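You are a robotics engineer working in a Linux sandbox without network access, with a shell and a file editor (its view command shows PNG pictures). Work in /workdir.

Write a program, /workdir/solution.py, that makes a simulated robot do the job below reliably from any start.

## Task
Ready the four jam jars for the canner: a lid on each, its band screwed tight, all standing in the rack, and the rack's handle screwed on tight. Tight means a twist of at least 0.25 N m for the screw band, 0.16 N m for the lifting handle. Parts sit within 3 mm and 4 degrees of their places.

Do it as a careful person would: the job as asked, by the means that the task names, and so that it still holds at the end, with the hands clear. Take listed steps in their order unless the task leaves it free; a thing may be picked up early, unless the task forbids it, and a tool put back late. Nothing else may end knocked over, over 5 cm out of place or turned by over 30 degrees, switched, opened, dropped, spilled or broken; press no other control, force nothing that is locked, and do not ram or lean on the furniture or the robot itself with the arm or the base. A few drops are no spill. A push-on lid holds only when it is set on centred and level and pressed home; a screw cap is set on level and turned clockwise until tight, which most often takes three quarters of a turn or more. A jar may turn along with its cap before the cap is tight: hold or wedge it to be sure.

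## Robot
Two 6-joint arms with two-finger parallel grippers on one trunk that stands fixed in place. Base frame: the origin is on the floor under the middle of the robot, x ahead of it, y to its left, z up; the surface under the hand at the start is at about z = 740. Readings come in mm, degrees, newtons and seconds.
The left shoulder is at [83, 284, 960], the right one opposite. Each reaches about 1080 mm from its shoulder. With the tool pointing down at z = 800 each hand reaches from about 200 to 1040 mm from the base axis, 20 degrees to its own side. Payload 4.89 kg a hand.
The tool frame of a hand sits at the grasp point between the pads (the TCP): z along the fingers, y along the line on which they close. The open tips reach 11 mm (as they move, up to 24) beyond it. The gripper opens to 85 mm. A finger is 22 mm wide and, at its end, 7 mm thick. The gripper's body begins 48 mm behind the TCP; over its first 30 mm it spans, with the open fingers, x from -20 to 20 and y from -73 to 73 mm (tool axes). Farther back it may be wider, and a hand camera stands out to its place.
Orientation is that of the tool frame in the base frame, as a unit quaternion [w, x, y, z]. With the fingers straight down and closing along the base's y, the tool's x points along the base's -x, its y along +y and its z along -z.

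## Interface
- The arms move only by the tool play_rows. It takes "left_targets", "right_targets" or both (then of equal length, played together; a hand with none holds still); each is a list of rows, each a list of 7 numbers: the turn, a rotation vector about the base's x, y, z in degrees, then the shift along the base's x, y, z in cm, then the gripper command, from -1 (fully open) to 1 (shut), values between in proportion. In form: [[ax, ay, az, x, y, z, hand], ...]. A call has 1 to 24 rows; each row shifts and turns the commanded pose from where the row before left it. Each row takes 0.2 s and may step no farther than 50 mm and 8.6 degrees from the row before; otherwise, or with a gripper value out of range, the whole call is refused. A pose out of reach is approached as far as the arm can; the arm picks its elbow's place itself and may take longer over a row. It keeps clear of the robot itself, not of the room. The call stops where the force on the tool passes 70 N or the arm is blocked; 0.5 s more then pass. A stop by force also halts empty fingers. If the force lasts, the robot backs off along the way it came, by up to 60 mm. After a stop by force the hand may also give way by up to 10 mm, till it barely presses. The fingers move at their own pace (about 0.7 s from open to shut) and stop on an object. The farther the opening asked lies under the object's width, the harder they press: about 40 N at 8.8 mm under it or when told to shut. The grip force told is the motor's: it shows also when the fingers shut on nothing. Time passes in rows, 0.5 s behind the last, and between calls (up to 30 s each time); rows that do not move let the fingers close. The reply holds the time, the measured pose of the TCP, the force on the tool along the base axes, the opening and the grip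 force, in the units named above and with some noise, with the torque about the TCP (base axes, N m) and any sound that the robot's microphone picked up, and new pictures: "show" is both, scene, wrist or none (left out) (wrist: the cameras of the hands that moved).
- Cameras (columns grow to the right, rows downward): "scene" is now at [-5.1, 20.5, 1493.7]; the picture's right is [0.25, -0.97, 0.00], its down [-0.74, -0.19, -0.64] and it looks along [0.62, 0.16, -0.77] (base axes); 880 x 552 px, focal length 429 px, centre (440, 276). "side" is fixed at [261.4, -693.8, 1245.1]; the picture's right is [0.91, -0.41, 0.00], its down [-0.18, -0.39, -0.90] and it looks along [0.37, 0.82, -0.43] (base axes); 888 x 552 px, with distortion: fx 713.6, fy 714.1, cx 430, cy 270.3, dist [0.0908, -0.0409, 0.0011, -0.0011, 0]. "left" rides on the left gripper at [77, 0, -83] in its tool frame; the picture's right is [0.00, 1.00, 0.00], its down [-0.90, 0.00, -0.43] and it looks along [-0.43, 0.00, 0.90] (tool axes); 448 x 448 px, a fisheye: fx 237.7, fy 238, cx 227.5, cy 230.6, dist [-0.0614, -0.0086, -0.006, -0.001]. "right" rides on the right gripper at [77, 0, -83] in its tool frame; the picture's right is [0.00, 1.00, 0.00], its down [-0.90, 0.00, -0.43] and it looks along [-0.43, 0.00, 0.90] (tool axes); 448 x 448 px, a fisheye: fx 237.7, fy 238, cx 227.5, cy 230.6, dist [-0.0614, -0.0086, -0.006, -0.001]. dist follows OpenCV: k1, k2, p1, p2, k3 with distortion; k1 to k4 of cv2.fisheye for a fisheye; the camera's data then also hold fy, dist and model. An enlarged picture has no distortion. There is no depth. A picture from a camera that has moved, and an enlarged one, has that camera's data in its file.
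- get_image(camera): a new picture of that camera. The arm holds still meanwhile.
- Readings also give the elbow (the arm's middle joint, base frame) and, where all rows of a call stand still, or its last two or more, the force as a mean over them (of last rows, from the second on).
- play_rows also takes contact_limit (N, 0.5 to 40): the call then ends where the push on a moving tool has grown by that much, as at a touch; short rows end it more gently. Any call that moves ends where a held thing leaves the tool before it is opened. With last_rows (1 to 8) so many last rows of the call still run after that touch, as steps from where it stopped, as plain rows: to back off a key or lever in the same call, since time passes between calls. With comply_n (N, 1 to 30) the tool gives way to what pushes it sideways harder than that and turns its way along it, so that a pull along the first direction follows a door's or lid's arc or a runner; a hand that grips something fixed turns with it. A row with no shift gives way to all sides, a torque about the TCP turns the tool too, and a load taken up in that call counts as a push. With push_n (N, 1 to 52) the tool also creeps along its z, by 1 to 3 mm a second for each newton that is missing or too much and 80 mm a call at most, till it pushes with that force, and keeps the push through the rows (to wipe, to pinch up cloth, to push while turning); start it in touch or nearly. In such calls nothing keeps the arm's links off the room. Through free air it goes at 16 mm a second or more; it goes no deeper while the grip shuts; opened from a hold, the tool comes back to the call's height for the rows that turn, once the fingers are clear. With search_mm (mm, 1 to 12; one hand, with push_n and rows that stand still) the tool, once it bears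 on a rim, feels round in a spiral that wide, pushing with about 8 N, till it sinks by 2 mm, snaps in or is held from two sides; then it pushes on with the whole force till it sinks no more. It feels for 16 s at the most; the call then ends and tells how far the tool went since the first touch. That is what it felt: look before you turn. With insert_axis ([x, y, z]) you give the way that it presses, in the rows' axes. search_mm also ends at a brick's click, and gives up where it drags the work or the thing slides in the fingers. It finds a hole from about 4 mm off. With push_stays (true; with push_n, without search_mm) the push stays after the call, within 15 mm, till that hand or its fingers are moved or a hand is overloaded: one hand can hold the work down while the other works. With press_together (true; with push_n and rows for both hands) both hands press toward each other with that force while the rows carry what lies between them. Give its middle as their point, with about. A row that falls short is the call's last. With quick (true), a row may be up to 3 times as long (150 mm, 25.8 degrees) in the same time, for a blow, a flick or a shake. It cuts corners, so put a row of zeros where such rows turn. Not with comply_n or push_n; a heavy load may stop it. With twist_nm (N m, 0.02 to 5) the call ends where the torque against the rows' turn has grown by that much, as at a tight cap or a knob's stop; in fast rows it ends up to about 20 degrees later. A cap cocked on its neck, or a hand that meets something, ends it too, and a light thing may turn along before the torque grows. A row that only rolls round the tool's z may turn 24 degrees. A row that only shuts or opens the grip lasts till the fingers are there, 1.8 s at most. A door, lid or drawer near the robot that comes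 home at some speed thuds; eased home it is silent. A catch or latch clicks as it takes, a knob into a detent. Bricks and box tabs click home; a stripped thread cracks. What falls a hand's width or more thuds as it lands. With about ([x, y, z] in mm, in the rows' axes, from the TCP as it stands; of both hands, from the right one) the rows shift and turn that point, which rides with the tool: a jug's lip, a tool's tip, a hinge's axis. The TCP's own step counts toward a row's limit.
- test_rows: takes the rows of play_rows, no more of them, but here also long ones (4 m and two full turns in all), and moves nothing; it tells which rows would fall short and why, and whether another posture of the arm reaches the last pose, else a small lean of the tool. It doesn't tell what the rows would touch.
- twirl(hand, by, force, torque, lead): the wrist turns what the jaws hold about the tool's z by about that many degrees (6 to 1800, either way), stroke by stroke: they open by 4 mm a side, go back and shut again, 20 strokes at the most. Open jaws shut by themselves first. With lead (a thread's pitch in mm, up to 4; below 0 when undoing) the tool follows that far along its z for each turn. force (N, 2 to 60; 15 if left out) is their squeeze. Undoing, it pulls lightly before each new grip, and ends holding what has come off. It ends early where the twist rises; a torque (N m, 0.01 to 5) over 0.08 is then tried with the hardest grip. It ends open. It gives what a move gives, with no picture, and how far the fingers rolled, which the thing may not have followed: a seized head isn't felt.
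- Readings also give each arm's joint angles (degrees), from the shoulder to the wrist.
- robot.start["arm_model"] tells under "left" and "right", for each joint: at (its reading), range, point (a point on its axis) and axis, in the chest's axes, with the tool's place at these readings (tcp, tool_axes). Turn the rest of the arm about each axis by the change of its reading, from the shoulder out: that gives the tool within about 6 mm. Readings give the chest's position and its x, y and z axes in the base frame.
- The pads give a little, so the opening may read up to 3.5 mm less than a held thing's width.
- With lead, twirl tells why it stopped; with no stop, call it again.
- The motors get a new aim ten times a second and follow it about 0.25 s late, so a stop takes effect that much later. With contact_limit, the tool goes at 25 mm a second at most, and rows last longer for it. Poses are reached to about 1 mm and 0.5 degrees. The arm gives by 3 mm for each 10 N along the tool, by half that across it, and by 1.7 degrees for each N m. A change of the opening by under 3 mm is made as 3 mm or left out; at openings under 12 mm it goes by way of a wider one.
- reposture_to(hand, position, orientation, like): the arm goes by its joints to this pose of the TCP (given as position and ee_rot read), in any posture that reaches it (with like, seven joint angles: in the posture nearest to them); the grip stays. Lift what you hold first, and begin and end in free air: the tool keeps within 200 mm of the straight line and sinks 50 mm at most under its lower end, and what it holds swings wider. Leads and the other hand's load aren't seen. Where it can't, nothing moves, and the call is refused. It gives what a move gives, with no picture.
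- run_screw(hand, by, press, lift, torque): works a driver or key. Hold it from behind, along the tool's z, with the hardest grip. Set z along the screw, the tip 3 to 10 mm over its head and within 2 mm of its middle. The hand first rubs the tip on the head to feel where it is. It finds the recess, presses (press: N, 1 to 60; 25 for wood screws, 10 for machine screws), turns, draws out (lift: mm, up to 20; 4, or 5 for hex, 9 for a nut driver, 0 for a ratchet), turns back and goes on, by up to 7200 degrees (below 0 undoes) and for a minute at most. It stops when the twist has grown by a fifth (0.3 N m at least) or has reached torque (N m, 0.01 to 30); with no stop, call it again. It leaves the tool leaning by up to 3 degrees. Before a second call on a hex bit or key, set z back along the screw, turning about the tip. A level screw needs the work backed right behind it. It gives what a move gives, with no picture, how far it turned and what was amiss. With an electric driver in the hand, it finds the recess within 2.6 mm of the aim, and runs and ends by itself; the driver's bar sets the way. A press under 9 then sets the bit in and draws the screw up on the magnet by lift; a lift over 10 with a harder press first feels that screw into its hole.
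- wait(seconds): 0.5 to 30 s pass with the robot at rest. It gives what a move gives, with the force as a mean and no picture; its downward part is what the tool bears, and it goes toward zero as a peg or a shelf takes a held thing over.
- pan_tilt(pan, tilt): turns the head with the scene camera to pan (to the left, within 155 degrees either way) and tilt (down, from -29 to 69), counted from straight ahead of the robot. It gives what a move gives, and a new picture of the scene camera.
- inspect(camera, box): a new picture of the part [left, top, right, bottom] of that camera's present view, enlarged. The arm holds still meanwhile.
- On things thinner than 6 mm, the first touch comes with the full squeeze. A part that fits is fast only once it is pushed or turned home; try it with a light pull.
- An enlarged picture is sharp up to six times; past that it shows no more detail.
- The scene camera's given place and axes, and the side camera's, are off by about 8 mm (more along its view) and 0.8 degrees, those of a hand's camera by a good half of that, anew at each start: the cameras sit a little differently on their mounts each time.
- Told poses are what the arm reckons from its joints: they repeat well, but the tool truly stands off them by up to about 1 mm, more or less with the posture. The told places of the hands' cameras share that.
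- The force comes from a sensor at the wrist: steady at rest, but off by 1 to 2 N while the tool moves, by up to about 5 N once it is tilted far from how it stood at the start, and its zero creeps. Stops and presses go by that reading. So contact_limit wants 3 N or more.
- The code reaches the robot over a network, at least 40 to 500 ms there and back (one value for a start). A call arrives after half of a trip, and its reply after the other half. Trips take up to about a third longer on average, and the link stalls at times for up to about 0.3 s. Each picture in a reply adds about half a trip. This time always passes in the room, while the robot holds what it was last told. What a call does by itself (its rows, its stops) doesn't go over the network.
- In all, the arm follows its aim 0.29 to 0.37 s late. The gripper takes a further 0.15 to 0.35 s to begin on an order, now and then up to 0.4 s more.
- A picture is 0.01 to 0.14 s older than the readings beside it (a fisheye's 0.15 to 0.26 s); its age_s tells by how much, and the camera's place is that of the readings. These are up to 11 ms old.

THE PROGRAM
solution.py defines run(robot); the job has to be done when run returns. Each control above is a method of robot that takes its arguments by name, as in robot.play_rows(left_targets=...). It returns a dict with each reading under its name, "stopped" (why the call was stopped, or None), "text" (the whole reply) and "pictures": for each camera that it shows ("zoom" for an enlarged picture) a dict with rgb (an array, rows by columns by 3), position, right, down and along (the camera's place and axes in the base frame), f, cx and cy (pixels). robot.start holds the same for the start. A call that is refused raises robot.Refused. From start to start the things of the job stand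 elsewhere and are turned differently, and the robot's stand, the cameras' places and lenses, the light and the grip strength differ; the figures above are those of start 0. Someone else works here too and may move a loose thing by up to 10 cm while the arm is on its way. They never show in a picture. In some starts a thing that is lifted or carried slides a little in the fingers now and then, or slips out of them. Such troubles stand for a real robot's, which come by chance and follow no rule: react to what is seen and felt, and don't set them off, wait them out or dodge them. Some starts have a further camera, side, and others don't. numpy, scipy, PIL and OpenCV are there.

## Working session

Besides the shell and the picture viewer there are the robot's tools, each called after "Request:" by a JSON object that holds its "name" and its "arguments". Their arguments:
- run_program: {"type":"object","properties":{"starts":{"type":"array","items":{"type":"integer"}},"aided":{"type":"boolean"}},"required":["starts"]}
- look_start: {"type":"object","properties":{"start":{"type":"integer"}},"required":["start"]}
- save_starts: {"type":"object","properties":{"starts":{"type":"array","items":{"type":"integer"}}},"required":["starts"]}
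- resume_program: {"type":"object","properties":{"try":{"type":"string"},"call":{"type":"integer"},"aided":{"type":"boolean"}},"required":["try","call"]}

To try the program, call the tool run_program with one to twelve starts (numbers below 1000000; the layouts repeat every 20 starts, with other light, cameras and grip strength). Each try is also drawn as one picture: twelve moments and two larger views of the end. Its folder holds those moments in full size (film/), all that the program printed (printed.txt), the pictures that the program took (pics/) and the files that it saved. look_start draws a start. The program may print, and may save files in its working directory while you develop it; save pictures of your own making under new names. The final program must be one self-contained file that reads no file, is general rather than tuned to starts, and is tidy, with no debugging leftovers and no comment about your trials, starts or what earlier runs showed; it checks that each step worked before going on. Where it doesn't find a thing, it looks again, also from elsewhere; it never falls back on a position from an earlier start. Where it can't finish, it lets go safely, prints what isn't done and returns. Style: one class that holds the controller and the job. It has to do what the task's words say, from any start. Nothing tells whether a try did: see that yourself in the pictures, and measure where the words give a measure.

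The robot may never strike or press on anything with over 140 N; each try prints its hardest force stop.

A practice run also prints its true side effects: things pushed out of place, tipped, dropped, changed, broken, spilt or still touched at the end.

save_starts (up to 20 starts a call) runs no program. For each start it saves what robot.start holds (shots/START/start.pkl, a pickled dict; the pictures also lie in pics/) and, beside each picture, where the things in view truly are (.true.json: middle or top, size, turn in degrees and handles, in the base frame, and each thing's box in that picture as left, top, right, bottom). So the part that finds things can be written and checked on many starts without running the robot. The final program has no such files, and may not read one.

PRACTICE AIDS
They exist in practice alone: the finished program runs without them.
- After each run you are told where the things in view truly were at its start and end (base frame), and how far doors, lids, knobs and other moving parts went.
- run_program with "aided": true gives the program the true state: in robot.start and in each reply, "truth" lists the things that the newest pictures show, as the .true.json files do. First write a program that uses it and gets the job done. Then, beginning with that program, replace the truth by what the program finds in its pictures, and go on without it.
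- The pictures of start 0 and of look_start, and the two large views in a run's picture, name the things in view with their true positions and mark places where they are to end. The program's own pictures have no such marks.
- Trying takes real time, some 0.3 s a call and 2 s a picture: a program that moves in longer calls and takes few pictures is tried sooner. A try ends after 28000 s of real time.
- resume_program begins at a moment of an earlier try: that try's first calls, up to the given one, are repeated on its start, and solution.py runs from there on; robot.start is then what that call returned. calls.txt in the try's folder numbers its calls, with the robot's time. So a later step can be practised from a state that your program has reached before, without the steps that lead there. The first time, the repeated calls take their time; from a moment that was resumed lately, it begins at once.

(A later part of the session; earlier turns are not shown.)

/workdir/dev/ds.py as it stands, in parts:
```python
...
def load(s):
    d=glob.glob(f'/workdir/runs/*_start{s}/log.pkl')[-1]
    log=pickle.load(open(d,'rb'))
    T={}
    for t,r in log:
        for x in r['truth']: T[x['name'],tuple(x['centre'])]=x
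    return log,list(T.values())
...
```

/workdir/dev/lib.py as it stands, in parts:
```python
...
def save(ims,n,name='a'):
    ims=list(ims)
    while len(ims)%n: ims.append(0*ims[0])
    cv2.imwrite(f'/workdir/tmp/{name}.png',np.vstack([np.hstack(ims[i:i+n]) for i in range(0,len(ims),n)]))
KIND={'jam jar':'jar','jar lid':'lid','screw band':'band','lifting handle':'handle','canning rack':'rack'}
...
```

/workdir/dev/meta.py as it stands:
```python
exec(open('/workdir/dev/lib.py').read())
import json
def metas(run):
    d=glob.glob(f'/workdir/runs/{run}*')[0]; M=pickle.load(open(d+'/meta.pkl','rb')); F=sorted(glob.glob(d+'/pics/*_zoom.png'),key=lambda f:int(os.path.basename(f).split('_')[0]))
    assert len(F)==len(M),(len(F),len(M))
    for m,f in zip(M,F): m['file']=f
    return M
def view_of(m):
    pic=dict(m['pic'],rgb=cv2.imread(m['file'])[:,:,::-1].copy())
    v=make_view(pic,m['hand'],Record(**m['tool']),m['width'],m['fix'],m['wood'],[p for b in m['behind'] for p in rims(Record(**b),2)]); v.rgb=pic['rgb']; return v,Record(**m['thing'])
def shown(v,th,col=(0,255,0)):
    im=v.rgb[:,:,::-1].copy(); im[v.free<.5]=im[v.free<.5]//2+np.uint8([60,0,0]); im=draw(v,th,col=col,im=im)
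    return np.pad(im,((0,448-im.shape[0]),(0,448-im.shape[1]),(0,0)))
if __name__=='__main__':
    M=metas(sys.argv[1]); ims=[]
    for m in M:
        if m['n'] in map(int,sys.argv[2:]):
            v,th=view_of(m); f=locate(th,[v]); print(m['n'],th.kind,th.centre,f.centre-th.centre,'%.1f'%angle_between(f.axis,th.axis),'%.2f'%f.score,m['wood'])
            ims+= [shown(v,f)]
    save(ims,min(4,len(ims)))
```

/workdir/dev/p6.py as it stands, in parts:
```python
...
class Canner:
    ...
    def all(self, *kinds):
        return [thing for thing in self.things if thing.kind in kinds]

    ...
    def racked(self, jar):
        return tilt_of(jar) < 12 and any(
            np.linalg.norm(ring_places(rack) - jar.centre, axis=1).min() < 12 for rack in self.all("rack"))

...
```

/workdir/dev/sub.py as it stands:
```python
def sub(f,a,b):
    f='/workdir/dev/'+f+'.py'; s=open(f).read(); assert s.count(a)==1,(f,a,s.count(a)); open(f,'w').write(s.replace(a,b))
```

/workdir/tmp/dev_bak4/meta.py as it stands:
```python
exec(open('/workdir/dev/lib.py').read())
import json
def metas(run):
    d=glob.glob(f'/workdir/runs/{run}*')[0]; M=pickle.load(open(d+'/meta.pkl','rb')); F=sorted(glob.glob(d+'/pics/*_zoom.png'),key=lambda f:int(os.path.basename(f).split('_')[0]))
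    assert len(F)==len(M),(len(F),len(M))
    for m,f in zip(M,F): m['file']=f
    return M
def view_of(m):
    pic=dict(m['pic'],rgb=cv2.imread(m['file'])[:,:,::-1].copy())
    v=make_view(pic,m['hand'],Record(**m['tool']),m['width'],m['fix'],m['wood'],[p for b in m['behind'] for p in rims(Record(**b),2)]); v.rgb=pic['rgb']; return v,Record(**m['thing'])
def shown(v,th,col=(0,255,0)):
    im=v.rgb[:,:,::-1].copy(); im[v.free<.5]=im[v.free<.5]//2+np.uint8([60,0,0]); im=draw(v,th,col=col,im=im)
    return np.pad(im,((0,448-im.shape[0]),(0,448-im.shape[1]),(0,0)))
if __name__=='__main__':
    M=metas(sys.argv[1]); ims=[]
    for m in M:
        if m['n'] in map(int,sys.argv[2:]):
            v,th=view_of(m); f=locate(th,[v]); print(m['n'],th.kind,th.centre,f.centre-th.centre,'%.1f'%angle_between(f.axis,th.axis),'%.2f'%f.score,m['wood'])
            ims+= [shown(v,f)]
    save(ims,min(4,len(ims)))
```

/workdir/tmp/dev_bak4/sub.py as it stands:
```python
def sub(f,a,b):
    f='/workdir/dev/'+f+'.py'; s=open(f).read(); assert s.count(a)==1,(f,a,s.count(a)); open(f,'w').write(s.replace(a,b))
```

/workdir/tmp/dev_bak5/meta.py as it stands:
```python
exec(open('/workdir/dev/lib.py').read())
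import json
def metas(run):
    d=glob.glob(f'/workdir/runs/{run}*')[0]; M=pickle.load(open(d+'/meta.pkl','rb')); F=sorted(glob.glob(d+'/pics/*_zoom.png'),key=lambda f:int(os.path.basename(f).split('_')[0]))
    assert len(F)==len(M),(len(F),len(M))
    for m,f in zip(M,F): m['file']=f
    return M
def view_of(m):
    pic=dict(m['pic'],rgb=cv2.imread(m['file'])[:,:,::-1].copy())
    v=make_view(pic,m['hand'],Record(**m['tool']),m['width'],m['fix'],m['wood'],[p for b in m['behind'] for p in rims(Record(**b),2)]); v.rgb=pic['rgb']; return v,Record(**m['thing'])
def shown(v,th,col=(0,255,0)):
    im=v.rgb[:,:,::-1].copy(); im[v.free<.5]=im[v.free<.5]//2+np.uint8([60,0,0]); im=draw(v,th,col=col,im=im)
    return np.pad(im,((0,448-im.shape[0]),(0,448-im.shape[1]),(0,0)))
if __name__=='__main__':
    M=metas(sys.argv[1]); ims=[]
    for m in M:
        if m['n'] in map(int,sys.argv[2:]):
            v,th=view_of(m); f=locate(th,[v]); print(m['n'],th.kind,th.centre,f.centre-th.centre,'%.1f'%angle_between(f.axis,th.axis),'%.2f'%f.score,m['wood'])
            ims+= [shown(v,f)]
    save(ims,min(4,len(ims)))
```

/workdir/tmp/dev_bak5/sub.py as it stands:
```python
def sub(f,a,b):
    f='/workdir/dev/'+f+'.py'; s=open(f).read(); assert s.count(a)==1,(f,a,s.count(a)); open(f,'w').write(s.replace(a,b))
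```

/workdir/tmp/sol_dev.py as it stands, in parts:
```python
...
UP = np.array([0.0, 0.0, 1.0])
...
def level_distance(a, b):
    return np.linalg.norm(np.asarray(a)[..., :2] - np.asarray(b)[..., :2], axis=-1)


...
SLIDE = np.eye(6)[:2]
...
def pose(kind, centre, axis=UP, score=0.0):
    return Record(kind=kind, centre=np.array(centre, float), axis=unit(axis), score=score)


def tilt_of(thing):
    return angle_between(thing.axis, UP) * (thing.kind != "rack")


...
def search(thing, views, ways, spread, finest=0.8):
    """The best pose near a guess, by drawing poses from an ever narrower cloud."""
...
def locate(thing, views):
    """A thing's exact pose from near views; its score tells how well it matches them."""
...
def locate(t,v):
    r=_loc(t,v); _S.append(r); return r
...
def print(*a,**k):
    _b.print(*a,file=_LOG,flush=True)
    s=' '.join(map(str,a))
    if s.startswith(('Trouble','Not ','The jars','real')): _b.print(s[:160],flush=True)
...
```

Request:
{"name": "run_program", "arguments": {"starts": [260,263,265,266,269,270,272,277], "aided": true}}

```text
start 260: the program crashed; ended at 2529 s after 1299 calls; force stops 0; side effects: none; picture: runs/028_start260/film.png
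truly, at the start (base frame, mm): canning rack middle [683.0, 73.0, 756.0], turned 179.0 degrees; jam jar middle [479.0, 579.0, 790.0], turned -28.0 degrees; jar lid middle [532.0, -135.0, 766.0], turned -90.0 degrees; jam jar middle [749.0, 424.0, 790.0], turned 97.0 degrees; jar lid middle [532.0, -225.0, 766.0], turned -90.0 degrees; jam jar middle [491.0, 266.0, 790.0], turned -162.0 degrees; jar lid middle [622.0, -135.0, 766.0], turned -90.0 degrees; jam jar middle [724.0, 549.0, 790.0], turned 29.0 degrees; jar lid middle [622.0, -225.0, 766.0], turned -90.0 degrees; screw band middle [554.0, 418.0, 758.0], turned 82.0 degrees; screw band middle [684.0, 221.0, 756.0], turned 45.0 degrees; screw band middle [455.0, -173.0, 757.0], turned -5.0 degrees; screw band middle [706.0, -185.0, 758.0], turned 53.0 degrees; lifting handle middle [686.0, -305.0, 810.0], turned -122.0 degrees; lid board middle [622.0, -225.0, 750.0], turned -90.0 degrees; jar board middle [617.0, 407.0, 744.0], turned -91.0 degrees
truly, at the end (base frame, mm): canning rack middle [683.0, 73.0, 756.0], turned 179.0 degrees; jam jar middle [639.0, 120.0, 789.0], turned -88.0 degrees; jar lid middle [638.0, 29.0, 830.0], turned -61.0 degrees; jam jar middle [637.0, 29.0, 789.0], turned 22.0 degrees; jar lid middle [570.0, -139.0, 776.0], turned 13.0 degrees; jam jar middle [729.0, 118.0, 789.0], turned 179.0 degrees; jar lid middle [729.0, 118.0, 830.0], turned -31.0 degrees; jam jar middle [579.0, -179.0, 777.0], turned 13.0 degrees; jar lid middle [639.0, 120.0, 830.0], turned -46.0 degrees; screw band middle [637.0, 29.0, 828.0], turned 168.0 degrees; screw band middle [729.0, 118.0, 828.0], turned -145.0 degrees; screw band middle [570.0, -141.0, 777.0], turned -167.0 degrees; screw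 band middle [639.0, 120.0, 828.0], turned -134.0 degrees; lifting handle middle [686.0, -305.0, 810.0], turned -122.0 degrees; jar board middle [617.0, 407.0, 744.0], turned -91.0 degrees; yellow napkin middle [425.0, -686.0, 757.0], its own corners [[358.0, -604.0, 741.0], [319.0, -721.0, 741.0], [437.0, -771.0, 741.0], [548.0, -657.0, 744.0]], 36% lying open
Trouble: test drop of the lid
Trouble: test drop of the closed
Trouble: test drop of the lid
Trouble: test drop of the band
Trouble: test drop of the band
Trouble: test drop of the band
Trouble: test drop of the closed
Trouble: can't multiply sequence by non-int of type 'numpy.bool'
Trouble: can't multiply sequence by non-int of type 'numpy.bool'
Trouble: can't multiply sequence by non-int of type 'numpy.bool'
Trouble: can't multiply sequence by non-int of type 'numpy.bool'
Trouble: can't multiply sequence by non-int of type 'numpy.bool'
Trouble: can't multiply sequence by non-int of type 'numpy.bool'
Trouble: can't multiply sequence by non-int of type 'numpy.bool'
Trouble: can't multiply sequence by non-int of type 'numpy.bool'
Trouble: can't multiply sequence by non-int of type 'numpy.bool'
Trouble: can't multiply sequence by non-int of type 'numpy.bool'
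Trouble: can't multiply sequence by non-int of type 'numpy.bool'
Trouble: can't multiply sequence by non-int of type 'numpy.bool'
Trouble: can't multiply sequence by non-int of type 'numpy.bool'
Trouble: can't multiply sequence by non-int of type 'numpy.bool'
Trouble: can't multiply sequence by non-int of type 'numpy.bool'
Trouble: can't multiply sequence by non-int of type 'numpy.bool'
Trouble: can't multiply sequence by non-int of type 'numpy.bool'
real 2649 s, cpu 279, clock 2528, MB 435
Traceback (most recent call last):
  File "solution.py", line 1834, in run
    try: c.work()
         ~~~~~~^^
  File "solution.py", line 1753, in work
    print("Not done: " + "; ".join(self.undone()) if self.undone() else "The jars are ready for the canner.")
                                                     ~~~~~~~~~~~^^
  File "solution.py", line 1719, in undone
    notes += [f"only {count} of the jars stand closed in the rack"] * (count < 4)
             ~~~~~~~~~~~~~~~~~~~~~~~~~~~~~~~~~~~~~~~~~~~~~~~~~~~~~~~^~~~~~~~~~~~~
TypeError: can't multiply sequence by non-int of type 'numpy.bool'

start 263: the program ran to its end; ended at 2553 s after 1314 calls; force stops 0; side effects: none; picture: runs/028_start263/film.png
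truly, at the start (base frame, mm): canning rack middle [569.0, 178.0, 756.0], turned 90.0 degrees; jam jar middle [570.0, 326.0, 790.0], turned -100.0 degrees; jar lid middle [616.0, -41.0, 766.0], turned -87.0 degrees; jam jar middle [825.0, 411.0, 790.0], turned 163.0 degrees; jar lid middle [621.0, -131.0, 766.0], turned -87.0 degrees; jam jar middle [655.0, 335.0, 790.0], turned 124.0 degrees; jar lid middle [706.0, -35.0, 766.0], turned -87.0 degrees; jam jar middle [788.0, 577.0, 790.0], turned 74.0 degrees; jar lid middle [711.0, -125.0, 766.0], turned -87.0 degrees; screw band middle [686.0, 678.0, 756.0], turned 162.0 degrees; screw band middle [572.0, 482.0, 758.0], turned -8.0 degrees; screw band middle [584.0, -234.0, 758.0], turned -171.0 degrees; screw band middle [799.0, -26.0, 758.0], turned 122.0 degrees; lifting handle middle [819.0, -138.0, 810.0], turned 63.0 degrees; lid board middle [711.0, -125.0, 750.0], turned -87.0 degrees; jar board middle [693.0, 497.0, 744.0], turned -86.0 degrees
truly, at the end (base frame, mm): canning rack middle [569.0, 178.0, 756.0], turned 90.0 degrees; jam jar middle [614.0, 224.0, 789.0], turned -145.0 degrees; jar lid middle [614.0, 132.0, 830.0], turned -88.0 degrees; jam jar middle [614.0, 133.0, 789.0], turned 117.0 degrees; jar lid middle [524.0, 223.0, 830.0], turned -43.0 degrees; jam jar middle [524.0, 223.0, 789.0], turned 108.0 degrees; jar lid middle [524.0, 132.0, 830.0], turned -52.0 degrees; jam jar middle [524.0, 132.0, 789.0], turned 23.0 degrees; jar lid middle [614.0, 223.0, 830.0], turned -100.0 degrees; screw band middle [614.0, 224.0, 828.0], turned 160.0 degrees; screw band middle [524.0, 223.0, 828.0], turned 132.0 degrees; screw band middle [614.0, 133.0, 828.0], turned 30.0 degrees; screw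 band middle [524.0, 132.0, 828.0], turned -38.0 degrees; lifting handle middle [569.0, 178.0, 822.0], turned -107.0 degrees; yellow napkin middle [525.0, -586.0, 757.0], its own corners [[458.0, -504.0, 741.0], [419.0, -621.0, 741.0], [537.0, -671.0, 741.0], [648.0, -557.0, 744.0]], 36% lying open; jar board middle [693.0, 497.0, 744.0], turned -86.0 degrees
Trouble: test drop of the jar
Trouble: test drop of the lid
Trouble: test drop of the lid
Trouble: test drop of the lid
Trouble: test drop of the jar
Trouble: the left hand closed to 39.5 mm, not 48.6
Trouble: the left hand closed to 41.2 mm, not 48.6
Trouble: the left hand closed to 41.2 mm, not 48.6
Trouble: the left hand closed to 41.5 mm, not 48.6
Trouble: the left hand closed to 41.5 mm, not 48.6
Trouble: test drop of the band
Trouble: test drop of the lid
The jars are ready for the canner.
real 2772 s, cpu 298, clock 2553, MB 435

start 265: the program crashed; ended at 1535 s after 794 calls; force stops 0; side effects: none; picture: runs/028_start265/film.png
truly, at the start (base frame, mm): canning rack middle [561.0, 129.0, 756.0], turned 85.0 degrees; jam jar middle [491.0, 552.0, 768.0], turned 88.0 degrees; jar lid middle [632.0, -85.0, 766.0], turned -90.0 degrees; jam jar middle [838.0, 454.0, 790.0], turned -23.0 degrees; jar lid middle [632.0, -175.0, 766.0], turned -90.0 degrees; jam jar middle [838.0, 556.0, 790.0], turned -114.0 degrees; jar lid middle [722.0, -85.0, 766.0], turned -90.0 degrees; jam jar middle [786.0, 215.0, 768.0], turned -178.0 degrees; jar lid middle [722.0, -175.0, 766.0], turned -90.0 degrees; screw band middle [704.0, 528.0, 758.0], turned 0.0 degrees; screw band middle [633.0, 399.0, 758.0], turned 151.0 degrees; screw band middle [574.0, -254.0, 758.0], turned -101.0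 degrees; screw band middle [842.0, -130.0, 758.0], turned -97.0 degrees; lifting handle middle [668.0, -419.0, 754.0], turned 176.0 degrees; lid board middle [722.0, -175.0, 750.0], turned -90.0 degrees; jar board middle [722.0, 455.0, 744.0], turned -90.0 degrees
truly, at the end (base frame, mm): canning rack middle [561.0, 129.0, 756.0], turned 85.0 degrees; jam jar middle [491.0, 552.0, 768.0], turned 88.0 degrees; jar lid middle [632.0, -85.0, 766.0], turned -90.0 degrees; jam jar middle [838.0, 454.0, 790.0], turned -23.0 degrees; jar lid middle [632.0, -175.0, 766.0], turned -90.0 degrees; jam jar middle [328.0, -163.0, 768.0], turned 30.0 degrees; jar lid middle [722.0, -85.0, 766.0], turned -90.0 degrees; jam jar middle [786.0, 215.0, 768.0], turned -178.0 degrees; jar lid middle [349.0, -198.0, 768.0], turned -150.0 degrees; screw band middle [704.0, 528.0, 758.0], turned 0.0 degrees; screw band middle [348.0, -196.0, 768.0], turned -150.0 degrees; screw band middle [574.0, -254.0, 758.0], turned -101.0 degrees; screw band middle [842.0, -130.0, 758.0], turned -97.0 degrees; lifting handle middle [668.0, -419.0, 754.0], turned 176.0 degrees; yellow napkin middle [525.0, -636.0, 757.0], its own corners [[458.0, -554.0, 741.0], [419.0, -670.0, 741.0], [538.0, -721.0, 741.0], [648.0, -607.0, 744.0]], 36% lying open; jar board middle [722.0, 455.0, 744.0], turned -90.0 degrees
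Trouble: test drop of the lid
Trouble: test drop of the closed
Trouble: can't multiply sequence by non-int of type 'numpy.bool'
Trouble: can't multiply sequence by non-int of type 'numpy.bool'
Trouble: can't multiply sequence by non-int of type 'numpy.bool'
Trouble: can't multiply sequence by non-int of type 'numpy.bool'
Trouble: can't multiply sequence by non-int of type 'numpy.bool'
Trouble: can't multiply sequence by non-int of type 'numpy.bool'
Trouble: can't multiply sequence by non-int of type 'numpy.bool'
Trouble: can't multiply sequence by non-int of type 'numpy.bool'
Trouble: can't multiply sequence by non-int of type 'numpy.bool'
Trouble: can't multiply sequence by non-int of type 'numpy.bool'
Trouble: can't multiply sequence by non-int of type 'numpy.bool'
Trouble: can't multiply sequence by non-int of type 'numpy.bool'
Trouble: can't multiply sequence by non-int of type 'numpy.bool'
Trouble: can't multiply sequence by non-int of type 'numpy.bool'
Trouble: can't multiply sequence by non-int of type 'numpy.bool'
Trouble: can't multiply sequence by non-int of type 'numpy.bool'
Trouble: can't multiply sequence by non-int of type 'numpy.bool'
Trouble: can't multiply sequence by non-int of type 'numpy.bool'
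Trouble: can't multiply sequence by non-int of type 'numpy.bool'
Trouble: can't multiply sequence by non-int of type 'numpy.bool'
Trouble: can't multiply sequence by non-int of type 'numpy.bool'
Trouble: can't multiply sequence by non-int of type 'numpy.bool'
real 1616 s, cpu 181, clock 1535, MB 439
Traceback (most recent call last):
  File "solution.py", line 1834, in run
    try: c.work()
         ~~~~~~^^
  File "solution.py", line 1753, in work
    print("Not done: " + "; ".join(self.undone()) if self.undone() else "The jars are ready for the canner.")
                                                     ~~~~~~~~~~~^^
  File "solution.py", line 1719, in undone
    notes += [f"only {count} of the jars stand closed in the rack"] * (count < 4)
             ~~~~~~~~~~~~~~~~~~~~~~~~~~~~~~~~~~~~~~~~~~~~~~~~~~~~~~~^~~~~~~~~~~~~
TypeError: can't multiply sequence by non-int of type 'numpy.bool'

start 266: the program crashed; ended at 2209 s after 1161 calls; force stops 0; side effects: none; picture: runs/028_start266/film.png
truly, at the start (base frame, mm): canning rack middle [812.0, 249.0, 756.0], turned 17.0 degrees; jam jar middle [761.0, 410.0, 790.0], turned -170.0 degrees; jar lid middle [782.0, 15.0, 766.0], turned -90.0 degrees; jam jar middle [826.0, 613.0, 790.0], turned 63.0 degrees; jar lid middle [782.0, -75.0, 766.0], turned -90.0 degrees; jam jar middle [796.0, 501.0, 790.0], turned -107.0 degrees; jar lid middle [872.0, 15.0, 766.0], turned -90.0 degrees; jam jar middle [909.0, 571.0, 790.0], turned -107.0 degrees; jar lid middle [872.0, -75.0, 766.0], turned -90.0 degrees; screw band middle [743.0, 716.0, 758.0], turned 86.0 degrees; screw band middle [990.0, 639.0, 758.0], turned -90.0 degrees; screw band middle [982.0, -120.0, 758.0], turned -16.0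 degrees; screw band middle [703.0, -7.0, 756.0], turned 62.0 degrees; lifting handle middle [925.0, -221.0, 810.0], turned 56.0 degrees; jar board middle [862.0, 576.0, 744.0], turned -92.0 degrees; lid board middle [872.0, -75.0, 750.0], turned -90.0 degrees
truly, at the end (base frame, mm): canning rack middle [812.0, 249.0, 756.0], turned 17.0 degrees; jam jar middle [842.0, 306.0, 789.0], turned 176.0 degrees; jar lid middle [656.0, -22.0, 768.0], turned -81.0 degrees; jam jar middle [755.0, 279.0, 789.0], turned 29.0 degrees; jar lid middle [842.0, 305.0, 830.0], turned -46.0 degrees; jam jar middle [627.0, 213.0, 768.0], turned 176.0 degrees; jar lid middle [872.0, 15.0, 766.0], turned -90.0 degrees; jam jar middle [616.0, -28.0, 768.0], turned -81.0 degrees; jar lid middle [755.0, 279.0, 830.0], turned -45.0 degrees; screw band middle [755.0, 279.0, 828.0], turned -138.0 degrees; screw band middle [654.0, -22.0, 768.0], turned 99.0 degrees; screw band middle [982.0, -120.0, 758.0], turned -16.0 degrees; screw band middle [842.0, 306.0, 828.0], turned -101.0 degrees; lifting handle middle [925.0, -221.0, 810.0], turned 56.0 degrees; yellow napkin middle [675.0, -536.0, 757.0], its own corners [[608.0, -454.0, 741.0], [569.0, -571.0, 741.0], [687.0, -621.0, 741.0], [798.0, -507.0, 744.0]], 36% lying open
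Trouble: test drop of the jar
Trouble: test drop of the jar
Trouble: test drop of the lid
Trouble: test drop of the closed
Trouble: test drop of the lid
Trouble: test drop of the band
Trouble: test drop of the closed
Trouble: can't multiply sequence by non-int of type 'numpy.bool'
Trouble: can't multiply sequence by non-int of type 'numpy.bool'
Trouble: can't multiply sequence by non-int of type 'numpy.bool'
Trouble: can't multiply sequence by non-int of type 'numpy.bool'
Trouble: can't multiply sequence by non-int of type 'numpy.bool'
Trouble: can't multiply sequence by non-int of type 'numpy.bool'
Trouble: can't multiply sequence by non-int of type 'numpy.bool'
Trouble: can't multiply sequence by non-int of type 'numpy.bool'
Trouble: can't multiply sequence by non-int of type 'numpy.bool'
Trouble: can't multiply sequence by non-int of type 'numpy.bool'
Trouble: can't multiply sequence by non-int of type 'numpy.bool'
Trouble: can't multiply sequence by non-int of type 'numpy.bool'
Trouble: can't multiply sequence by non-int of type 'numpy.bool'
Trouble: can't multiply sequence by non-int of type 'numpy.bool'
Trouble: can't multiply sequence by non-int of type 'numpy.bool'
Trouble: can't multiply sequence by non-int of type 'numpy.bool'
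Trouble: can't multiply sequence by non-int of type 'numpy.bool'
real 2437 s, cpu 258, clock 2208, MB 434
Traceback (most recent call last):
  File "solution.py", line 1834, in run
    try: c.work()
         ~~~~~~^^
  File "solution.py", line 1753, in work
    print("Not done: " + "; ".join(self.undone()) if self.undone() else "The jars are ready for the canner.")
                                                     ~~~~~~~~~~~^^
  File "solution.py", line 1719, in undone
    notes += [f"only {count} of the jars stand closed in the rack"] * (count < 4)
             ~~~~~~~~~~~~~~~~~~~~~~~~~~~~~~~~~~~~~~~~~~~~~~~~~~~~~~~^~~~~~~~~~~~~
TypeError: can't multiply sequence by non-int of type 'numpy.bool'

start 269: the program ran to its end; ended at 1772 s after 1004 calls; force stops 0; side effects: none; picture: runs/028_start269/film.png
truly, at the start (base frame, mm): canning rack middle [549.0, 187.0, 756.0], turned -72.0 degrees; jam jar middle [478.0, 365.0, 790.0], turned -115.0 degrees; jar lid middle [474.0, -76.0, 766.0], turned -85.0 degrees; jam jar middle [474.0, 564.0, 790.0], turned -21.0 degrees; jar lid middle [482.0, -165.0, 766.0], turned -85.0 degrees; jam jar middle [689.0, 480.0, 790.0], turned 99.0 degrees; jar lid middle [564.0, -68.0, 766.0], turned -85.0 degrees; jam jar middle [622.0, 336.0, 786.0], turned -18.0 degrees; jar lid middle [572.0, -158.0, 766.0], turned -85.0 degrees; screw band middle [451.0, 682.0, 756.0], turned 63.0 degrees; screw band middle [730.0, 369.0, 758.0], turned 49.0 degrees; screw band middle [624.0, -280.0, 758.0], turned -70.0 degrees; screw band middle [583.0, 27.0, 756.0], turned -80.0 degrees; lifting handle middle [486.0, -268.0, 810.0], turned 106.0 degrees; lid board middle [572.0, -158.0, 750.0], turned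 -85.0 degrees; jar board middle [610.0, 528.0, 744.0], turned -87.0 degrees
truly, at the end (base frame, mm): canning rack middle [548.0, 187.0, 756.0], turned -71.0 degrees; jam jar middle [520.0, 130.0, 789.0], turned -175.0 degrees; jar lid middle [491.0, 216.0, 830.0], turned -112.0 degrees; jam jar middle [606.0, 159.0, 789.0], turned -127.0 degrees; jar lid middle [576.0, 245.0, 830.0], turned -55.0 degrees; jam jar middle [576.0, 245.0, 789.0], turned 38.0 degrees; jar lid middle [607.0, 159.0, 830.0], turned -102.0 degrees; jam jar middle [491.0, 216.0, 789.0], turned -94.0 degrees; jar lid middle [519.0, 130.0, 830.0], turned -72.0 degrees; screw band middle [520.0, 130.0, 828.0], turned 123.0 degrees; screw band middle [606.0, 159.0, 828.0], turned 144.0 degrees; screw band middle [576.0, 245.0, 828.0], turned 144.0 degrees; screw band middle [491.0, 216.0, 828.0], turned 75.0 degrees; lifting handle middle [548.0, 187.0, 822.0], turned -59.0 degrees; yellow napkin middle [425.0, -586.0, 757.0], its own corners [[358.0, -504.0, 741.0], [319.0, -621.0, 741.0], [437.0, -671.0, 741.0], [548.0, -557.0, 744.0]], 36% lying open; jar board middle [610.0, 528.0, 744.0], turned -87.0 degrees
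Trouble: test drop of the jar
Trouble: test drop of the band
Trouble: test drop of the lid
Trouble: test drop of the jar
Trouble: test drop of the lid
The jars are ready for the canner.
real 2279 s, cpu 259, clock 1772, MB 437

start 270: the program crashed; ended at 2500 s after 1361 calls; force stops 0; side effects: none; picture: runs/028_start270/film.png
truly, at the start (base frame, mm): canning rack middle [441.0, 125.0, 756.0], turned -43.0 degrees; jam jar middle [572.0, 315.0, 790.0], turned -70.0 degrees; jar lid middle [532.0, -135.0, 766.0], turned -90.0 degrees; jam jar middle [726.0, 558.0, 790.0], turned 93.0 degrees; jar lid middle [532.0, -225.0, 766.0], turned -90.0 degrees; jam jar middle [676.0, 387.0, 790.0], turned 52.0 degrees; jar lid middle [622.0, -135.0, 766.0], turned -90.0 degrees; jam jar middle [730.0, 203.0, 768.0], turned 177.0 degrees; jar lid middle [622.0, -225.0, 766.0], turned -90.0 degrees; screw band middle [648.0, 569.0, 758.0], turned -107.0 degrees; screw band middle [453.0, 554.0, 757.0], turned -1.0 degrees; screw band middle [514.0, -396.0, 758.0], turned -175.0 degrees; screw band middle [450.0, -241.0, 756.0], turned -145.0 degrees; lifting handle middle [593.0, -60.0, 810.0], turned 144.0 degrees; jar board middle [619.0, 442.0, 744.0], turned -90.0 degrees; lid board middle [622.0, -225.0, 750.0], turned -90.0 degrees
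truly, at the end (base frame, mm): canning rack middle [441.0, 125.0, 756.0], turned -43.0 degrees; jam jar middle [505.0, 127.0, 789.0], turned -86.0 degrees; jar lid middle [443.0, 61.0, 830.0], turned -60.0 degrees; jam jar middle [440.0, 189.0, 789.0], turned 48.0 degrees; jar lid middle [505.0, 127.0, 830.0], turned -32.0 degrees; jam jar middle [443.0, 61.0, 789.0], turned 7.0 degrees; jar lid middle [440.0, 189.0, 830.0], turned -109.0 degrees; jam jar middle [377.0, 123.0, 789.0], turned 65.0 degrees; jar lid middle [377.0, 123.0, 830.0], turned -113.0 degrees; screw band middle [377.0, 123.0, 828.0], turned 4.0 degrees; screw band middle [443.0, 61.0, 828.0], turned 88.0 degrees; screw band middle [505.0, 127.0, 828.0], turned 69.0 degrees; screw band middle [440.0, 189.0, 828.0], turned 41.0 degrees; lifting handle middle [589.0, -57.0, 810.0], turned 148.0 degrees; jar board middle [619.0, 442.0, 744.0], turned -90.0 degrees; yellow napkin middle [425.0, -686.0, 757.0], its own corners [[358.0, -604.0, 741.0], [319.0, -721.0, 741.0], [437.0, -771.0, 741.0], [548.0, -657.0, 744.0]], 36% lying open
Trouble: test drop of the jar
Trouble: the lid slipped out of the right hand
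Trouble: test drop of the lid
Trouble: test drop of the lid
Trouble: the closed jar slipped out of the left hand
Trouble: test drop of the closed
Trouble: test drop of the lid
Trouble: the handle slipped out of the right hand
Trouble: can't multiply sequence by non-int of type 'numpy.bool'
Trouble: can't multiply sequence by non-int of type 'numpy.bool'
Trouble: can't multiply sequence by non-int of type 'numpy.bool'
Trouble: can't multiply sequence by non-int of type 'numpy.bool'
Trouble: can't multiply sequence by non-int of type 'numpy.bool'
Trouble: can't multiply sequence by non-int of type 'numpy.bool'
Trouble: can't multiply sequence by non-int of type 'numpy.bool'
Trouble: can't multiply sequence by non-int of type 'numpy.bool'
Trouble: can't multiply sequence by non-int of type 'numpy.bool'
Trouble: can't multiply sequence by non-int of type 'numpy.bool'
Trouble: can't multiply sequence by non-int of type 'numpy.bool'
Trouble: can't multiply sequence by non-int of type 'numpy.bool'
Trouble: can't multiply sequence by non-int of type 'numpy.bool'
Trouble: can't multiply sequence by non-int of type 'numpy.bool'
Trouble: can't multiply sequence by non-int of type 'numpy.bool'
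Trouble: can't multiply sequence by non-int of type 'numpy.bool'
real 2859 s, cpu 352, clock 2500, MB 434
Traceback (most recent call last):
  File "solution.py", line 1834, in run
    try: c.work()
         ~~~~~~^^
  File "solution.py", line 1753, in work
    print("Not done: " + "; ".join(self.undone()) if self.undone() else "The jars are ready for the canner.")
                                                     ~~~~~~~~~~~^^
  File "solution.py", line 1719, in undone
    notes += [f"only {count} of the jars stand closed in the rack"] * (count < 4)
             ~~~~~~~~~~~~~~~~~~~~~~~~~~~~~~~~~~~~~~~~~~~~~~~~~~~~~~~^~~~~~~~~~~~~
TypeError: can't multiply sequence by non-int of type 'numpy.bool'

start 272: the program crashed; ended at 1989 s after 1071 calls; force stops 0; side effects: none; picture: runs/028_start272/film.png
truly, at the start (base frame, mm): canning rack middle [624.0, 82.0, 756.0], turned -88.0 degrees; jam jar middle [587.0, 639.0, 768.0], turned 177.0 degrees; jar lid middle [504.0, -182.0, 766.0], turned -85.0 degrees; jam jar middle [555.0, 426.0, 790.0], turned -143.0 degrees; jar lid middle [511.0, -272.0, 766.0], turned -85.0 degrees; jam jar middle [548.0, 239.0, 790.0], turned -145.0 degrees; jar lid middle [593.0, -175.0, 766.0], turned -85.0 degrees; jam jar middle [440.0, 547.0, 786.0], turned -27.0 degrees; jar lid middle [601.0, -264.0, 766.0], turned -85.0 degrees; screw band middle [728.0, 368.0, 758.0], turned -125.0 degrees; screw band middle [698.0, 564.0, 758.0], turned -139.0 degrees; screw band middle [559.0, -91.0, 758.0], turned -152.0 degrees; screw band middle [753.0, -309.0, 758.0], turned 68.0 degrees; lifting handle middle [515.0, -366.0, 810.0], turned -131.0 degrees; lid board middle [601.0, -264.0, 750.0], turned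 -85.0 degrees; jar board middle [622.0, 405.0, 744.0], turned -90.0 degrees
truly, at the end (base frame, mm): canning rack middle [624.0, 82.0, 756.0], turned -88.0 degrees; jam jar middle [587.0, 639.0, 768.0], turned 177.0 degrees; jar lid middle [336.0, -4.0, 768.0], turned 87.0 degrees; jam jar middle [668.0, 128.0, 789.0], turned 159.0 degrees; jar lid middle [667.0, 128.0, 830.0], turned -35.0 degrees; jam jar middle [377.0, -5.0, 768.0], turned -93.0 degrees; jar lid middle [593.0, -175.0, 766.0], turned -85.0 degrees; jam jar middle [440.0, 547.0, 786.0], turned -27.0 degrees; jar lid middle [601.0, -264.0, 766.0], turned -85.0 degrees; screw band middle [668.0, 128.0, 828.0], turned 7.0 degrees; screw band middle [698.0, 564.0, 758.0], turned -139.0 degrees; screw band middle [559.0, -91.0, 758.0], turned -152.0 degrees; screw band middle [337.0, -4.0, 768.0], turned -92.0 degrees; lifting handle middle [515.0, -366.0, 810.0], turned -131.0 degrees; jar board middle [622.0, 405.0, 744.0], turned -90.0 degrees; lid board middle [601.0, -264.0, 750.0], turned -85.0 degrees
Trouble: test drop of the band
Trouble: test drop of the closed
Trouble: test drop of the closed
Trouble: can't multiply sequence by non-int of type 'numpy.bool'
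Trouble: can't multiply sequence by non-int of type 'numpy.bool'
Trouble: can't multiply sequence by non-int of type 'numpy.bool'
Trouble: can't multiply sequence by non-int of type 'numpy.bool'
Trouble: can't multiply sequence by non-int of type 'numpy.bool'
Trouble: can't multiply sequence by non-int of type 'numpy.bool'
Trouble: can't multiply sequence by non-int of type 'numpy.bool'
Trouble: can't multiply sequence by non-int of type 'numpy.bool'
Trouble: can't multiply sequence by non-int of type 'numpy.bool'
Trouble: can't multiply sequence by non-int of type 'numpy.bool'
Trouble: can't multiply sequence by non-int of type 'numpy.bool'
Trouble: can't multiply sequence by non-int of type 'numpy.bool'
Trouble: can't multiply sequence by non-int of type 'numpy.bool'
Trouble: can't multiply sequence by non-int of type 'numpy.bool'
Trouble: can't multiply sequence by non-int of type 'numpy.bool'
Trouble: can't multiply sequence by non-int of type 'numpy.bool'
Trouble: can't multiply sequence by non-int of type 'numpy.bool'
Trouble: can't multiply sequence by non-int of type 'numpy.bool'
Trouble: can't multiply sequence by non-int of type 'numpy.bool'
Trouble: can't multiply sequence by non-int of type 'numpy.bool'
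Trouble: can't multiply sequence by non-int of type 'numpy.bool'
real 2251 s, cpu 199, clock 1989, MB 436
Traceback (most recent call last):
  File "solution.py", line 1834, in run
    try: c.work()
         ~~~~~~^^
  File "solution.py", line 1753, in work
    print("Not done: " + "; ".join(self.undone()) if self.undone() else "The jars are ready for the canner.")
                                                     ~~~~~~~~~~~^^
  File "solution.py", line 1719, in undone
    notes += [f"only {count} of the jars stand closed in the rack"] * (count < 4)
             ~~~~~~~~~~~~~~~~~~~~~~~~~~~~~~~~~~~~~~~~~~~~~~~~~~~~~~~^~~~~~~~~~~~~
TypeError: can't multiply sequence by non-int of type 'numpy.bool'

start 277: the program crashed; ended at 2109 s after 1168 calls; force stops 0; side effects: none; picture: runs/028_start277/film.png
truly, at the start (base frame, mm): canning rack middle [654.0, 76.0, 756.0], turned -162.0 degrees; jam jar middle [590.0, 403.0, 790.0], turned -100.0 degrees; jar lid middle [467.0, -147.0, 766.0], turned -89.0 degrees; jam jar middle [753.0, 445.0, 790.0], turned 48.0 degrees; jar lid middle [469.0, -237.0, 766.0], turned -89.0 degrees; jam jar middle [497.0, 570.0, 790.0], turned -148.0 degrees; jar lid middle [557.0, -146.0, 766.0], turned -89.0 degrees; jam jar middle [594.0, 177.0, 781.0], turned 89.0 degrees; jar lid middle [559.0, -236.0, 766.0], turned -89.0 degrees; screw band middle [451.0, 403.0, 756.0], turned -180.0 degrees; screw band middle [625.0, 551.0, 758.0], turned 102.0 degrees; screw band middle [545.0, -379.0, 758.0], turned -76.0 degrees; screw band middle [650.0, -145.0, 758.0], turned 104.0 degrees; lifting handle middle [631.0, -378.0, 810.0], turned -141.0 degrees; lid board middle [559.0, -236.0, 750.0], turned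 -89.0 degrees; jar board middle [622.0, 405.0, 744.0], turned -90.0 degrees
truly, at the end (base frame, mm): canning rack middle [654.0, 76.0, 756.0], turned -162.0 degrees; jam jar middle [624.0, 19.0, 789.0], turned -176.0 degrees; jar lid middle [467.0, -147.0, 766.0], turned -86.0 degrees; jam jar middle [533.0, 168.0, 768.0], turned -6.0 degrees; jar lid middle [625.0, 19.0, 830.0], turned -75.0 degrees; jam jar middle [713.0, 41.0, 801.0], turned 102.0 degrees; jar lid middle [753.0, 51.0, 801.0], turned -78.0 degrees; jam jar middle [682.0, 133.0, 789.0], turned 76.0 degrees; jar lid middle [683.0, 133.0, 830.0], turned -75.0 degrees; screw band middle [751.0, 50.0, 801.0], turned -78.0 degrees; screw band middle [624.0, 19.0, 828.0], turned -178.0 degrees; screw band middle [489.0, -280.0, 758.0], turned -67.0 degrees; screw band middle [682.0, 133.0, 828.0], turned -71.0 degrees; lifting handle middle [631.0, -378.0, 810.0], turned -141.0 degrees; jar board middle [622.0, 405.0, 744.0], turned -90.0 degrees; lid board middle [559.0, -236.0, 750.0], turned -89.0 degrees
Trouble: test drop of the lid
Trouble: test drop of the band
Trouble: the right hand has no free way
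Trouble: test drop of the lid
Trouble: test drop of the band
Trouble: the left hand met something on its way in
Trouble: test drop of the closed
Trouble: can't multiply sequence by non-int of type 'numpy.bool'
Trouble: can't multiply sequence by non-int of type 'numpy.bool'
Trouble: can't multiply sequence by non-int of type 'numpy.bool'
Trouble: can't multiply sequence by non-int of type 'numpy.bool'
Trouble: can't multiply sequence by non-int of type 'numpy.bool'
Trouble: test drop of the jar
Trouble: can't multiply sequence by non-int of type 'numpy.bool'
Trouble: can't multiply sequence by non-int of type 'numpy.bool'
Trouble: can't multiply sequence by non-int of type 'numpy.bool'
Trouble: can't multiply sequence by non-int of type 'numpy.bool'
Trouble: can't multiply sequence by non-int of type 'numpy.bool'
Trouble: can't multiply sequence by non-int of type 'numpy.bool'
Trouble: can't multiply sequence by non-int of type 'numpy.bool'
Trouble: can't multiply sequence by non-int of type 'numpy.bool'
Trouble: can't multiply sequence by non-int of type 'numpy.bool'
Trouble: can't multiply sequence by non-int of type 'numpy.bool'
Trouble: can't multiply sequence by non-int of type 'numpy.bool'
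real 2458 s, cpu 363, clock 2109, MB 437
Traceback (most recent call last):
  File "solution.py", line 1834, in run
    try: c.work()
         ~~~~~~^^
  File "solution.py", line 1753, in work
    print("Not done: " + "; ".join(self.undone()) if self.undone() else "The jars are ready for the canner.")
                                                     ~~~~~~~~~~~^^
  File "solution.py", line 1719, in undone
    notes += [f"only {count} of the jars stand closed in the rack"] * (count < 4)
             ~~~~~~~~~~~~~~~~~~~~~~~~~~~~~~~~~~~~~~~~~~~~~~~~~~~~~~~^~~~~~~~~~~~~
TypeError: can't multiply sequence by non-int of type 'numpy.bool'
```

```bash
cd /workdir; cp tmp/sol_dev.py solution.py; grep -n '\] \* (\|) \* bool\|\] \* [a-z]' dev/p[0-6].py; grep -A32 "handle slipped" runs/028_start270/log.txt | cut -c1-150 | head -24; echo; grep -n "closed to\|DROPPED" runs/028_start263/log.txt | cut -c1-120; awk '/closed to 39.5/{f=1} f' runs/028_start263/log.txt | grep -v "^     [jbchr]" | head -42 | cut -c1-170;  grep -B12 "closed to 39.5" runs/028_start263/log.txt | grep -v "^     [jbchr]"| cut -c1-170
```

```text
dev/p3.py:217:    sideways = normal[:, None, ::-1] * [1, -1] * max(1.0, scale)
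dev/p3.py:218:    line = pixels[:, None] + offsets[:, None] * normal[:, None]
dev/p3.py:226:    full = length[use] * min(scale, 3)
dev/p3.py:228:                  target=pixels + gap[:, None] * normal,
dev/p5.py:23:    elbow = base + 425 * (np.sin(lift)[..., None] * ahead + np.cos(lift)[..., None] * UP)
dev/p5.py:60:    radial = np.linalg.norm(offset - height[..., None] * thing.axis, axis=-1)
dev/p5.py:61:    solids = SHAPES[thing.kind].solids + [(24.5, 33, 41)] * (thing.kind == "jar")
dev/p5.py:188:    sight = thing.centre + np.linspace(0.1, 0.5, 7)[:, None, None] * (eye - thing.centre)
dev/p6.py:81:        move = [*(-self.tool(hand).axes[:, 2] * angle / count), 0, 0, 0]
dev/p6.py:82:        self.play(hand, [move] * count + [np.zeros(6)] * 2)
dev/p6.py:192:        least = LEAST_MATCH[thing.kind] * (0.65 if hard else 1)
dev/p6.py:517:                    self.play(hand, [[0, 0, -1, 0, 0, 0]] * (2 if twist < 0.3 * thread.tight else 1),
dev/p6.py:524:                    snug = self.play(hand, [[0, 0, -stretch / count, 0, 0, 0]] * count, push_n=thread.push,
dev/p6.py:721:            self.put_down(hand, self.resting_places(load.kind) + self.resting_places(load.kind, tilt=tilt) * bool(tilt))
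dev/p6.py:734:        notes += [f"only {count} of the jars stand closed in the rack"] * (count < 4)
dev/p6.py:735:        return notes + ["the handle is not screwed on"] * (not self.handle_tight)
Trouble: the handle slipped out of the right hand
1737 #970 stock missing [] 
     closed[446.9  59.  789.2] t5 s1.43
     closed[439.8 185.7 791.8] t3 s1.34
     closed[507.1 125.4 789.7] t3 s1.23
     rack[441.2 125.9 740. ] t0 s0.95
     closed[ 669.3 -617.7  772.6] t46 s0.75
     handle[589.8 -57.2 807.4] t0 s0.98
Trouble: can't multiply sequence by non-int of type 'numpy.bool'
1789 #996 stock missing [] 
     closed[445.6  60.1 789. ] t3 s1.40
     closed[440.4 186.2 791.9] t3 s1.34
     closed[507.2 125.1 790. ] t4 s1.25
     handle[590.1 -57.1 807.8] t0 s0.96
     rack[440.7 123.1 740. ] t0 s0.98
     closed[ 668.9 -617.3  771.4] t46 s0.77
Trouble: can't multiply sequence by non-int of type 'numpy.bool'
1839 #1022 stock missing [] 
     closed[445.3  60.6 788.8] t3 s1.41
     closed[440.2 186.2 791.8] t3 s1.33
     closed[508.  124.3 790.4] t6 s1.17
     handle[590.  -57.2 807.8] t0 s0.97
     rack[441.3 126.  740. ] t0 s0.95
     closed[ 670.4 -618.4  771. ] t46 s0.76

22: 148 #69 DROPPED jar at [503.  194.7 870.2]
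101: 546 #266 DROPPED lid at [524.4  -4.  856.7]
121: 637 #309 DROPPED lid at [ 710.5 -126.2  835.9]
141: 728 #351 DROPPED lid at [705.4 -35.  835.5]
200:1002 #488 DROPPED jar at [824.5 411.  854.8]
224:Trouble: the left hand closed to 39.5 mm, not 48.6
240:Trouble: the left hand closed to 41.2 mm, not 48.6
256:Trouble: the left hand closed to 41.2 mm, not 48.6
272:Trouble: the left hand closed to 41.5 mm, not 48.6
288:Trouble: the left hand closed to 41.5 mm, not 48.6
323:1634 #808 DROPPED band at [685.4 678.1 822.1]
406:1996 #1003 DROPPED lid at [ 535.  -286.4  934. ]
Trouble: the left hand closed to 39.5 mm, not 48.6
1177 #577 stock missing [] 
     lid[ 764.  -104.   753.2] t177 s1.45
     lid[556.5 -19.7 752.8] t176 s1.39
1177 #577 PUT_ON lid
1177 #577 SET_ASIDE 
1196 #582   look l lid[552.2 -28.  737.6] t12 s0.81 d [ 0.4 -0.5  5. ] n4  ERR[-0.2 -0.2  3.8]/t180
1208 #589 RAISED RuntimeError [('step', 1686), ('put_on', 1566), ('bring', 1477), ('set_aside', 1462), ('move_away', 1448), ('_f', 1848), ('fetch', 1367), ('take', 1341),
Trouble: the left hand closed to 41.2 mm, not 48.6
1260 #617 stock missing [] 
     lid[ 764.  -103.8  753.4] t176 s1.44
     lid[556.9 -20.  753.8] t175 s1.37
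1260 #617 PUT_ON lid
1260 #617 SET_ASIDE 
1278 #622   look l lid[557.9 -29.7 737.8] t11 s0.79 d [-0.2 -0.3  3.9] n4  ERR[-0.3 -0.3  3.8]/t180
1290 #629 RAISED RuntimeError [('step', 1686), ('put_on', 1566), ('bring', 1477), ('set_aside', 1462), ('move_away', 1448), ('_f', 1848), ('fetch', 1367), ('take', 1341),
Trouble: the left hand closed to 41.2 mm, not 48.6
1342 #657 stock missing [] 
     lid[ 764.1 -104.1  753.4] t176 s1.44
     lid[556.6 -19.9 753.5] t176 s1.36
1342 #657 PUT_ON lid
1342 #657 SET_ASIDE 
1361 #662   look l lid[552.1 -27.6 737.6] t12 s0.81 d [ 0.3 -0.3  4.3] n4  ERR[-0.1 -0.3  3.9]/t180
1370 #667 RAISED RuntimeError [('step', 1686), ('put_on', 1566), ('bring', 1477), ('set_aside', 1462), ('move_away', 1448), ('_f', 1848), ('fetch', 1367), ('take', 1341),
Trouble: the left hand closed to 41.5 mm, not 48.6
1425 #696 stock missing [] 
     lid[ 763.8 -104.   752.9] t177 s1.46
     lid[556.6 -19.2 753.4] t176 s1.38
1425 #696 PUT_ON lid
1425 #696 SET_ASIDE 
1442 #701   look l lid[557.  -29.2 737.7] t11 s0.79 d [ 0.1 -0.6  4.3] n4  ERR[-0.3  0.2  3.7]/t180
1454 #708 RAISED RuntimeError [('step', 1686), ('put_on', 1566), ('bring', 1477), ('set_aside', 1462), ('move_away', 1448), ('_f', 1848), ('fetch', 1367), ('take', 1341),
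Trouble: the left hand closed to 41.5 mm, not 48.6
1505 #736 stock missing [] 
     lid[ 763.9 -104.1  753.2] t176 s1.46
     lid[556.5 -19.4 753.4] t176 s1.38
1505 #736 PUT_ON lid
1505 #736 SET_ASIDE 
1517 #740   look r lid[564.3  -9.7 736.1] t8 s0.79 d [ 1.   0.5 -0.1] n4  ERR[ 0.5  1.1 -0.7]/t180
1529 #747   grip r w 48.5 tilt 0 off [ 0.   0.4 -0.2] F [0.0, -0.6, -0.1]
1529 #748   ref [ 0.6 -0.4 -1.3] 0.3deg s0.85  TRUE[ 1.5 -0.1 -0.7]/t180
1531 #749 TURN_OVER 
1053 #516 TO_STATION 
1074 #521   look l jar[822.3 411.5 781. ] t180 s0.77 d [-3.5  0.5  2.9] n4  ERR[-0.2 -0.1 -0. ]/t0
1088 #528   grip l w 55.5 tilt 0 off [-0.   0.1  0.2] F [-1.4, 0.6, -0.2]
1088 #529   ref [ 0.1 -0.3 -0.4] 0.4deg s0.52  TRUE[-0.1  0.   0. ]/t0
1104 #535   lower l jar -0.1 F [-0.1, 0.5, -2.7] touch
1109 #539   look l jar[400.1  -3.1 781. ] t0 s1.35 d [ 0.1 -1.1 -0. ] n1  ERR[ 0.1 -0.1 -0. ]/t0
1109 #539 PUT_ON lid
1109 #539 SET_ASIDE 
1116 #543   look l lid[559.6 -30.4 737.6] t9 s0.78 d [ 0.1 -0.7  5. ] n4  ERR[ 0.3 -0.3  3.6]/t180
1126 #549 RAISED RuntimeError [('step', 1686), ('put_on', 1566), ('bring', 1477), ('set_aside', 1462), ('move_away', 1448), ('_f', 1848), ('fetch', 1367), ('take', 1341),
Trouble: the left hand closed to 39.5 mm, not 48.6
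```

```bash
cd /workdir; python3 - <<'E'
import sys; sys.path.insert(0,'dev')
from sub import sub
sub('p6',"""        count = sum(self.racked(jar) for jar in self.all("closed"))
        notes += [f"only {count} of the jars stand closed in the rack"] * (count < 4)
        return notes + ["the handle is not screwed on"] * (not self.handle_tight)
""","""        racked = [jar for jar in self.all("closed") if self.racked(jar)]
        if len(racked) < 4:
            notes.append(f"only {len(racked)} of the jars stand closed in the rack")
        if not self.handle_tight:
            notes.append("the handle is not screwed on")
        return notes
""")
E
head -2 runs/028_start263/log.txt; cat > dev/c37.py <<'E'
import sys; sys.path.insert(0,'/workdir/dev')
from meta import *
M=metas(sys.argv[1]); ims=[]
for grp in sys.argv[2:]:
    ms=[m for m in M if m['n'] in map(int,grp.split(','))]; V=[view_of(m)[0] for m in ms]; th=view_of(ms[0])[1]
    T=min((t for t in ms[0]['truth'] if KIND.get(t['name'])==th.kind),key=lambda t:level_distance(th.centre,t['centre']))
    f=locate(th,V); print([m['n'] for m in ms],th.centre,T['centre'],T['tilt'],'->',f.centre,tilt_of(f),f.score,[locate(th,[v]).centre for v in V])
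    g=pose(th.kind,T['centre'],np.sign(th.axis[2])*UP)
    for z in range(-6,9,2):
        s=search(pose(g.kind,g.centre+z*UP,g.axis),V,SLIDE,4,.5); print('   ',z,s.centre,'%.2f'%s.score)
    ims+=[shown(v,f) for v in V]
save(ims,4)
E
python3 - <<'E'
import pickle
print([m['n'] for m in pickle.load(open('/workdir/runs/028_start263/meta.pkl','rb')) if 538<m['n']<750])
E
python3 dev/c37.py 028_start263 541,543 738,740
```

```text
  66 #41 calib right [-0.04, 0.28, 0.12, 3.7, 0.39, -11.32]
  94 #57 calib left [0.02, 0.32, -0.25, -3.45, -4.05, -2.49]
[539, 541, 543, 580, 582, 620, 622, 660, 662, 699, 701, 738, 740, 748]
[541, 543] [557.21 -19.63 752.58] [557.0, -20.0, 754.0] 180 -> [557.31 -20.28 757.58] 179.9998854065279 0.9541859071078154 [array([557.05, -20.  , 758.13]), array([557.44, -19.99, 758.07])]
    -6 [558.29 -24.2  748.  ] 0.81
    -4 [558.02 -22.86 750.  ] 0.81
    -2 [557.8  -21.72 752.  ] 0.82
    0 [557.81 -22.03 754.  ] 0.88
    2 [557.51 -21.13 756.  ] 0.97
    4 [557.25 -20.19 758.  ] 0.99
    6 [557.04 -19.22 760.  ] 0.92
    8 [556.83 -18.21 762.  ] 0.82
[738, 740] [556.54 -19.44 753.39] [557.0, -20.0, 754.0] 180 -> [557.54 -18.9  753.3 ] 179.9998854065279 0.9512942982052754 [array([556.1 , -20.41, 757.44]), array([557.89, -17.69, 753.3 ])]
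    -6 [559.76 -16.03 748.  ] 0.81
    -4 [558.83 -17.23 750.  ] 0.84
    -2 [558.07 -18.23 752.  ] 0.86
    0 [558.2  -18.11 754.  ] 0.91
    2 [557.53 -19.02 756.  ] 0.99
    4 [556.76 -19.93 758.  ] 0.97
    6 [556.07 -20.88 760.  ] 0.88
    8 [555.41 -21.91 762.  ] 0.78
```

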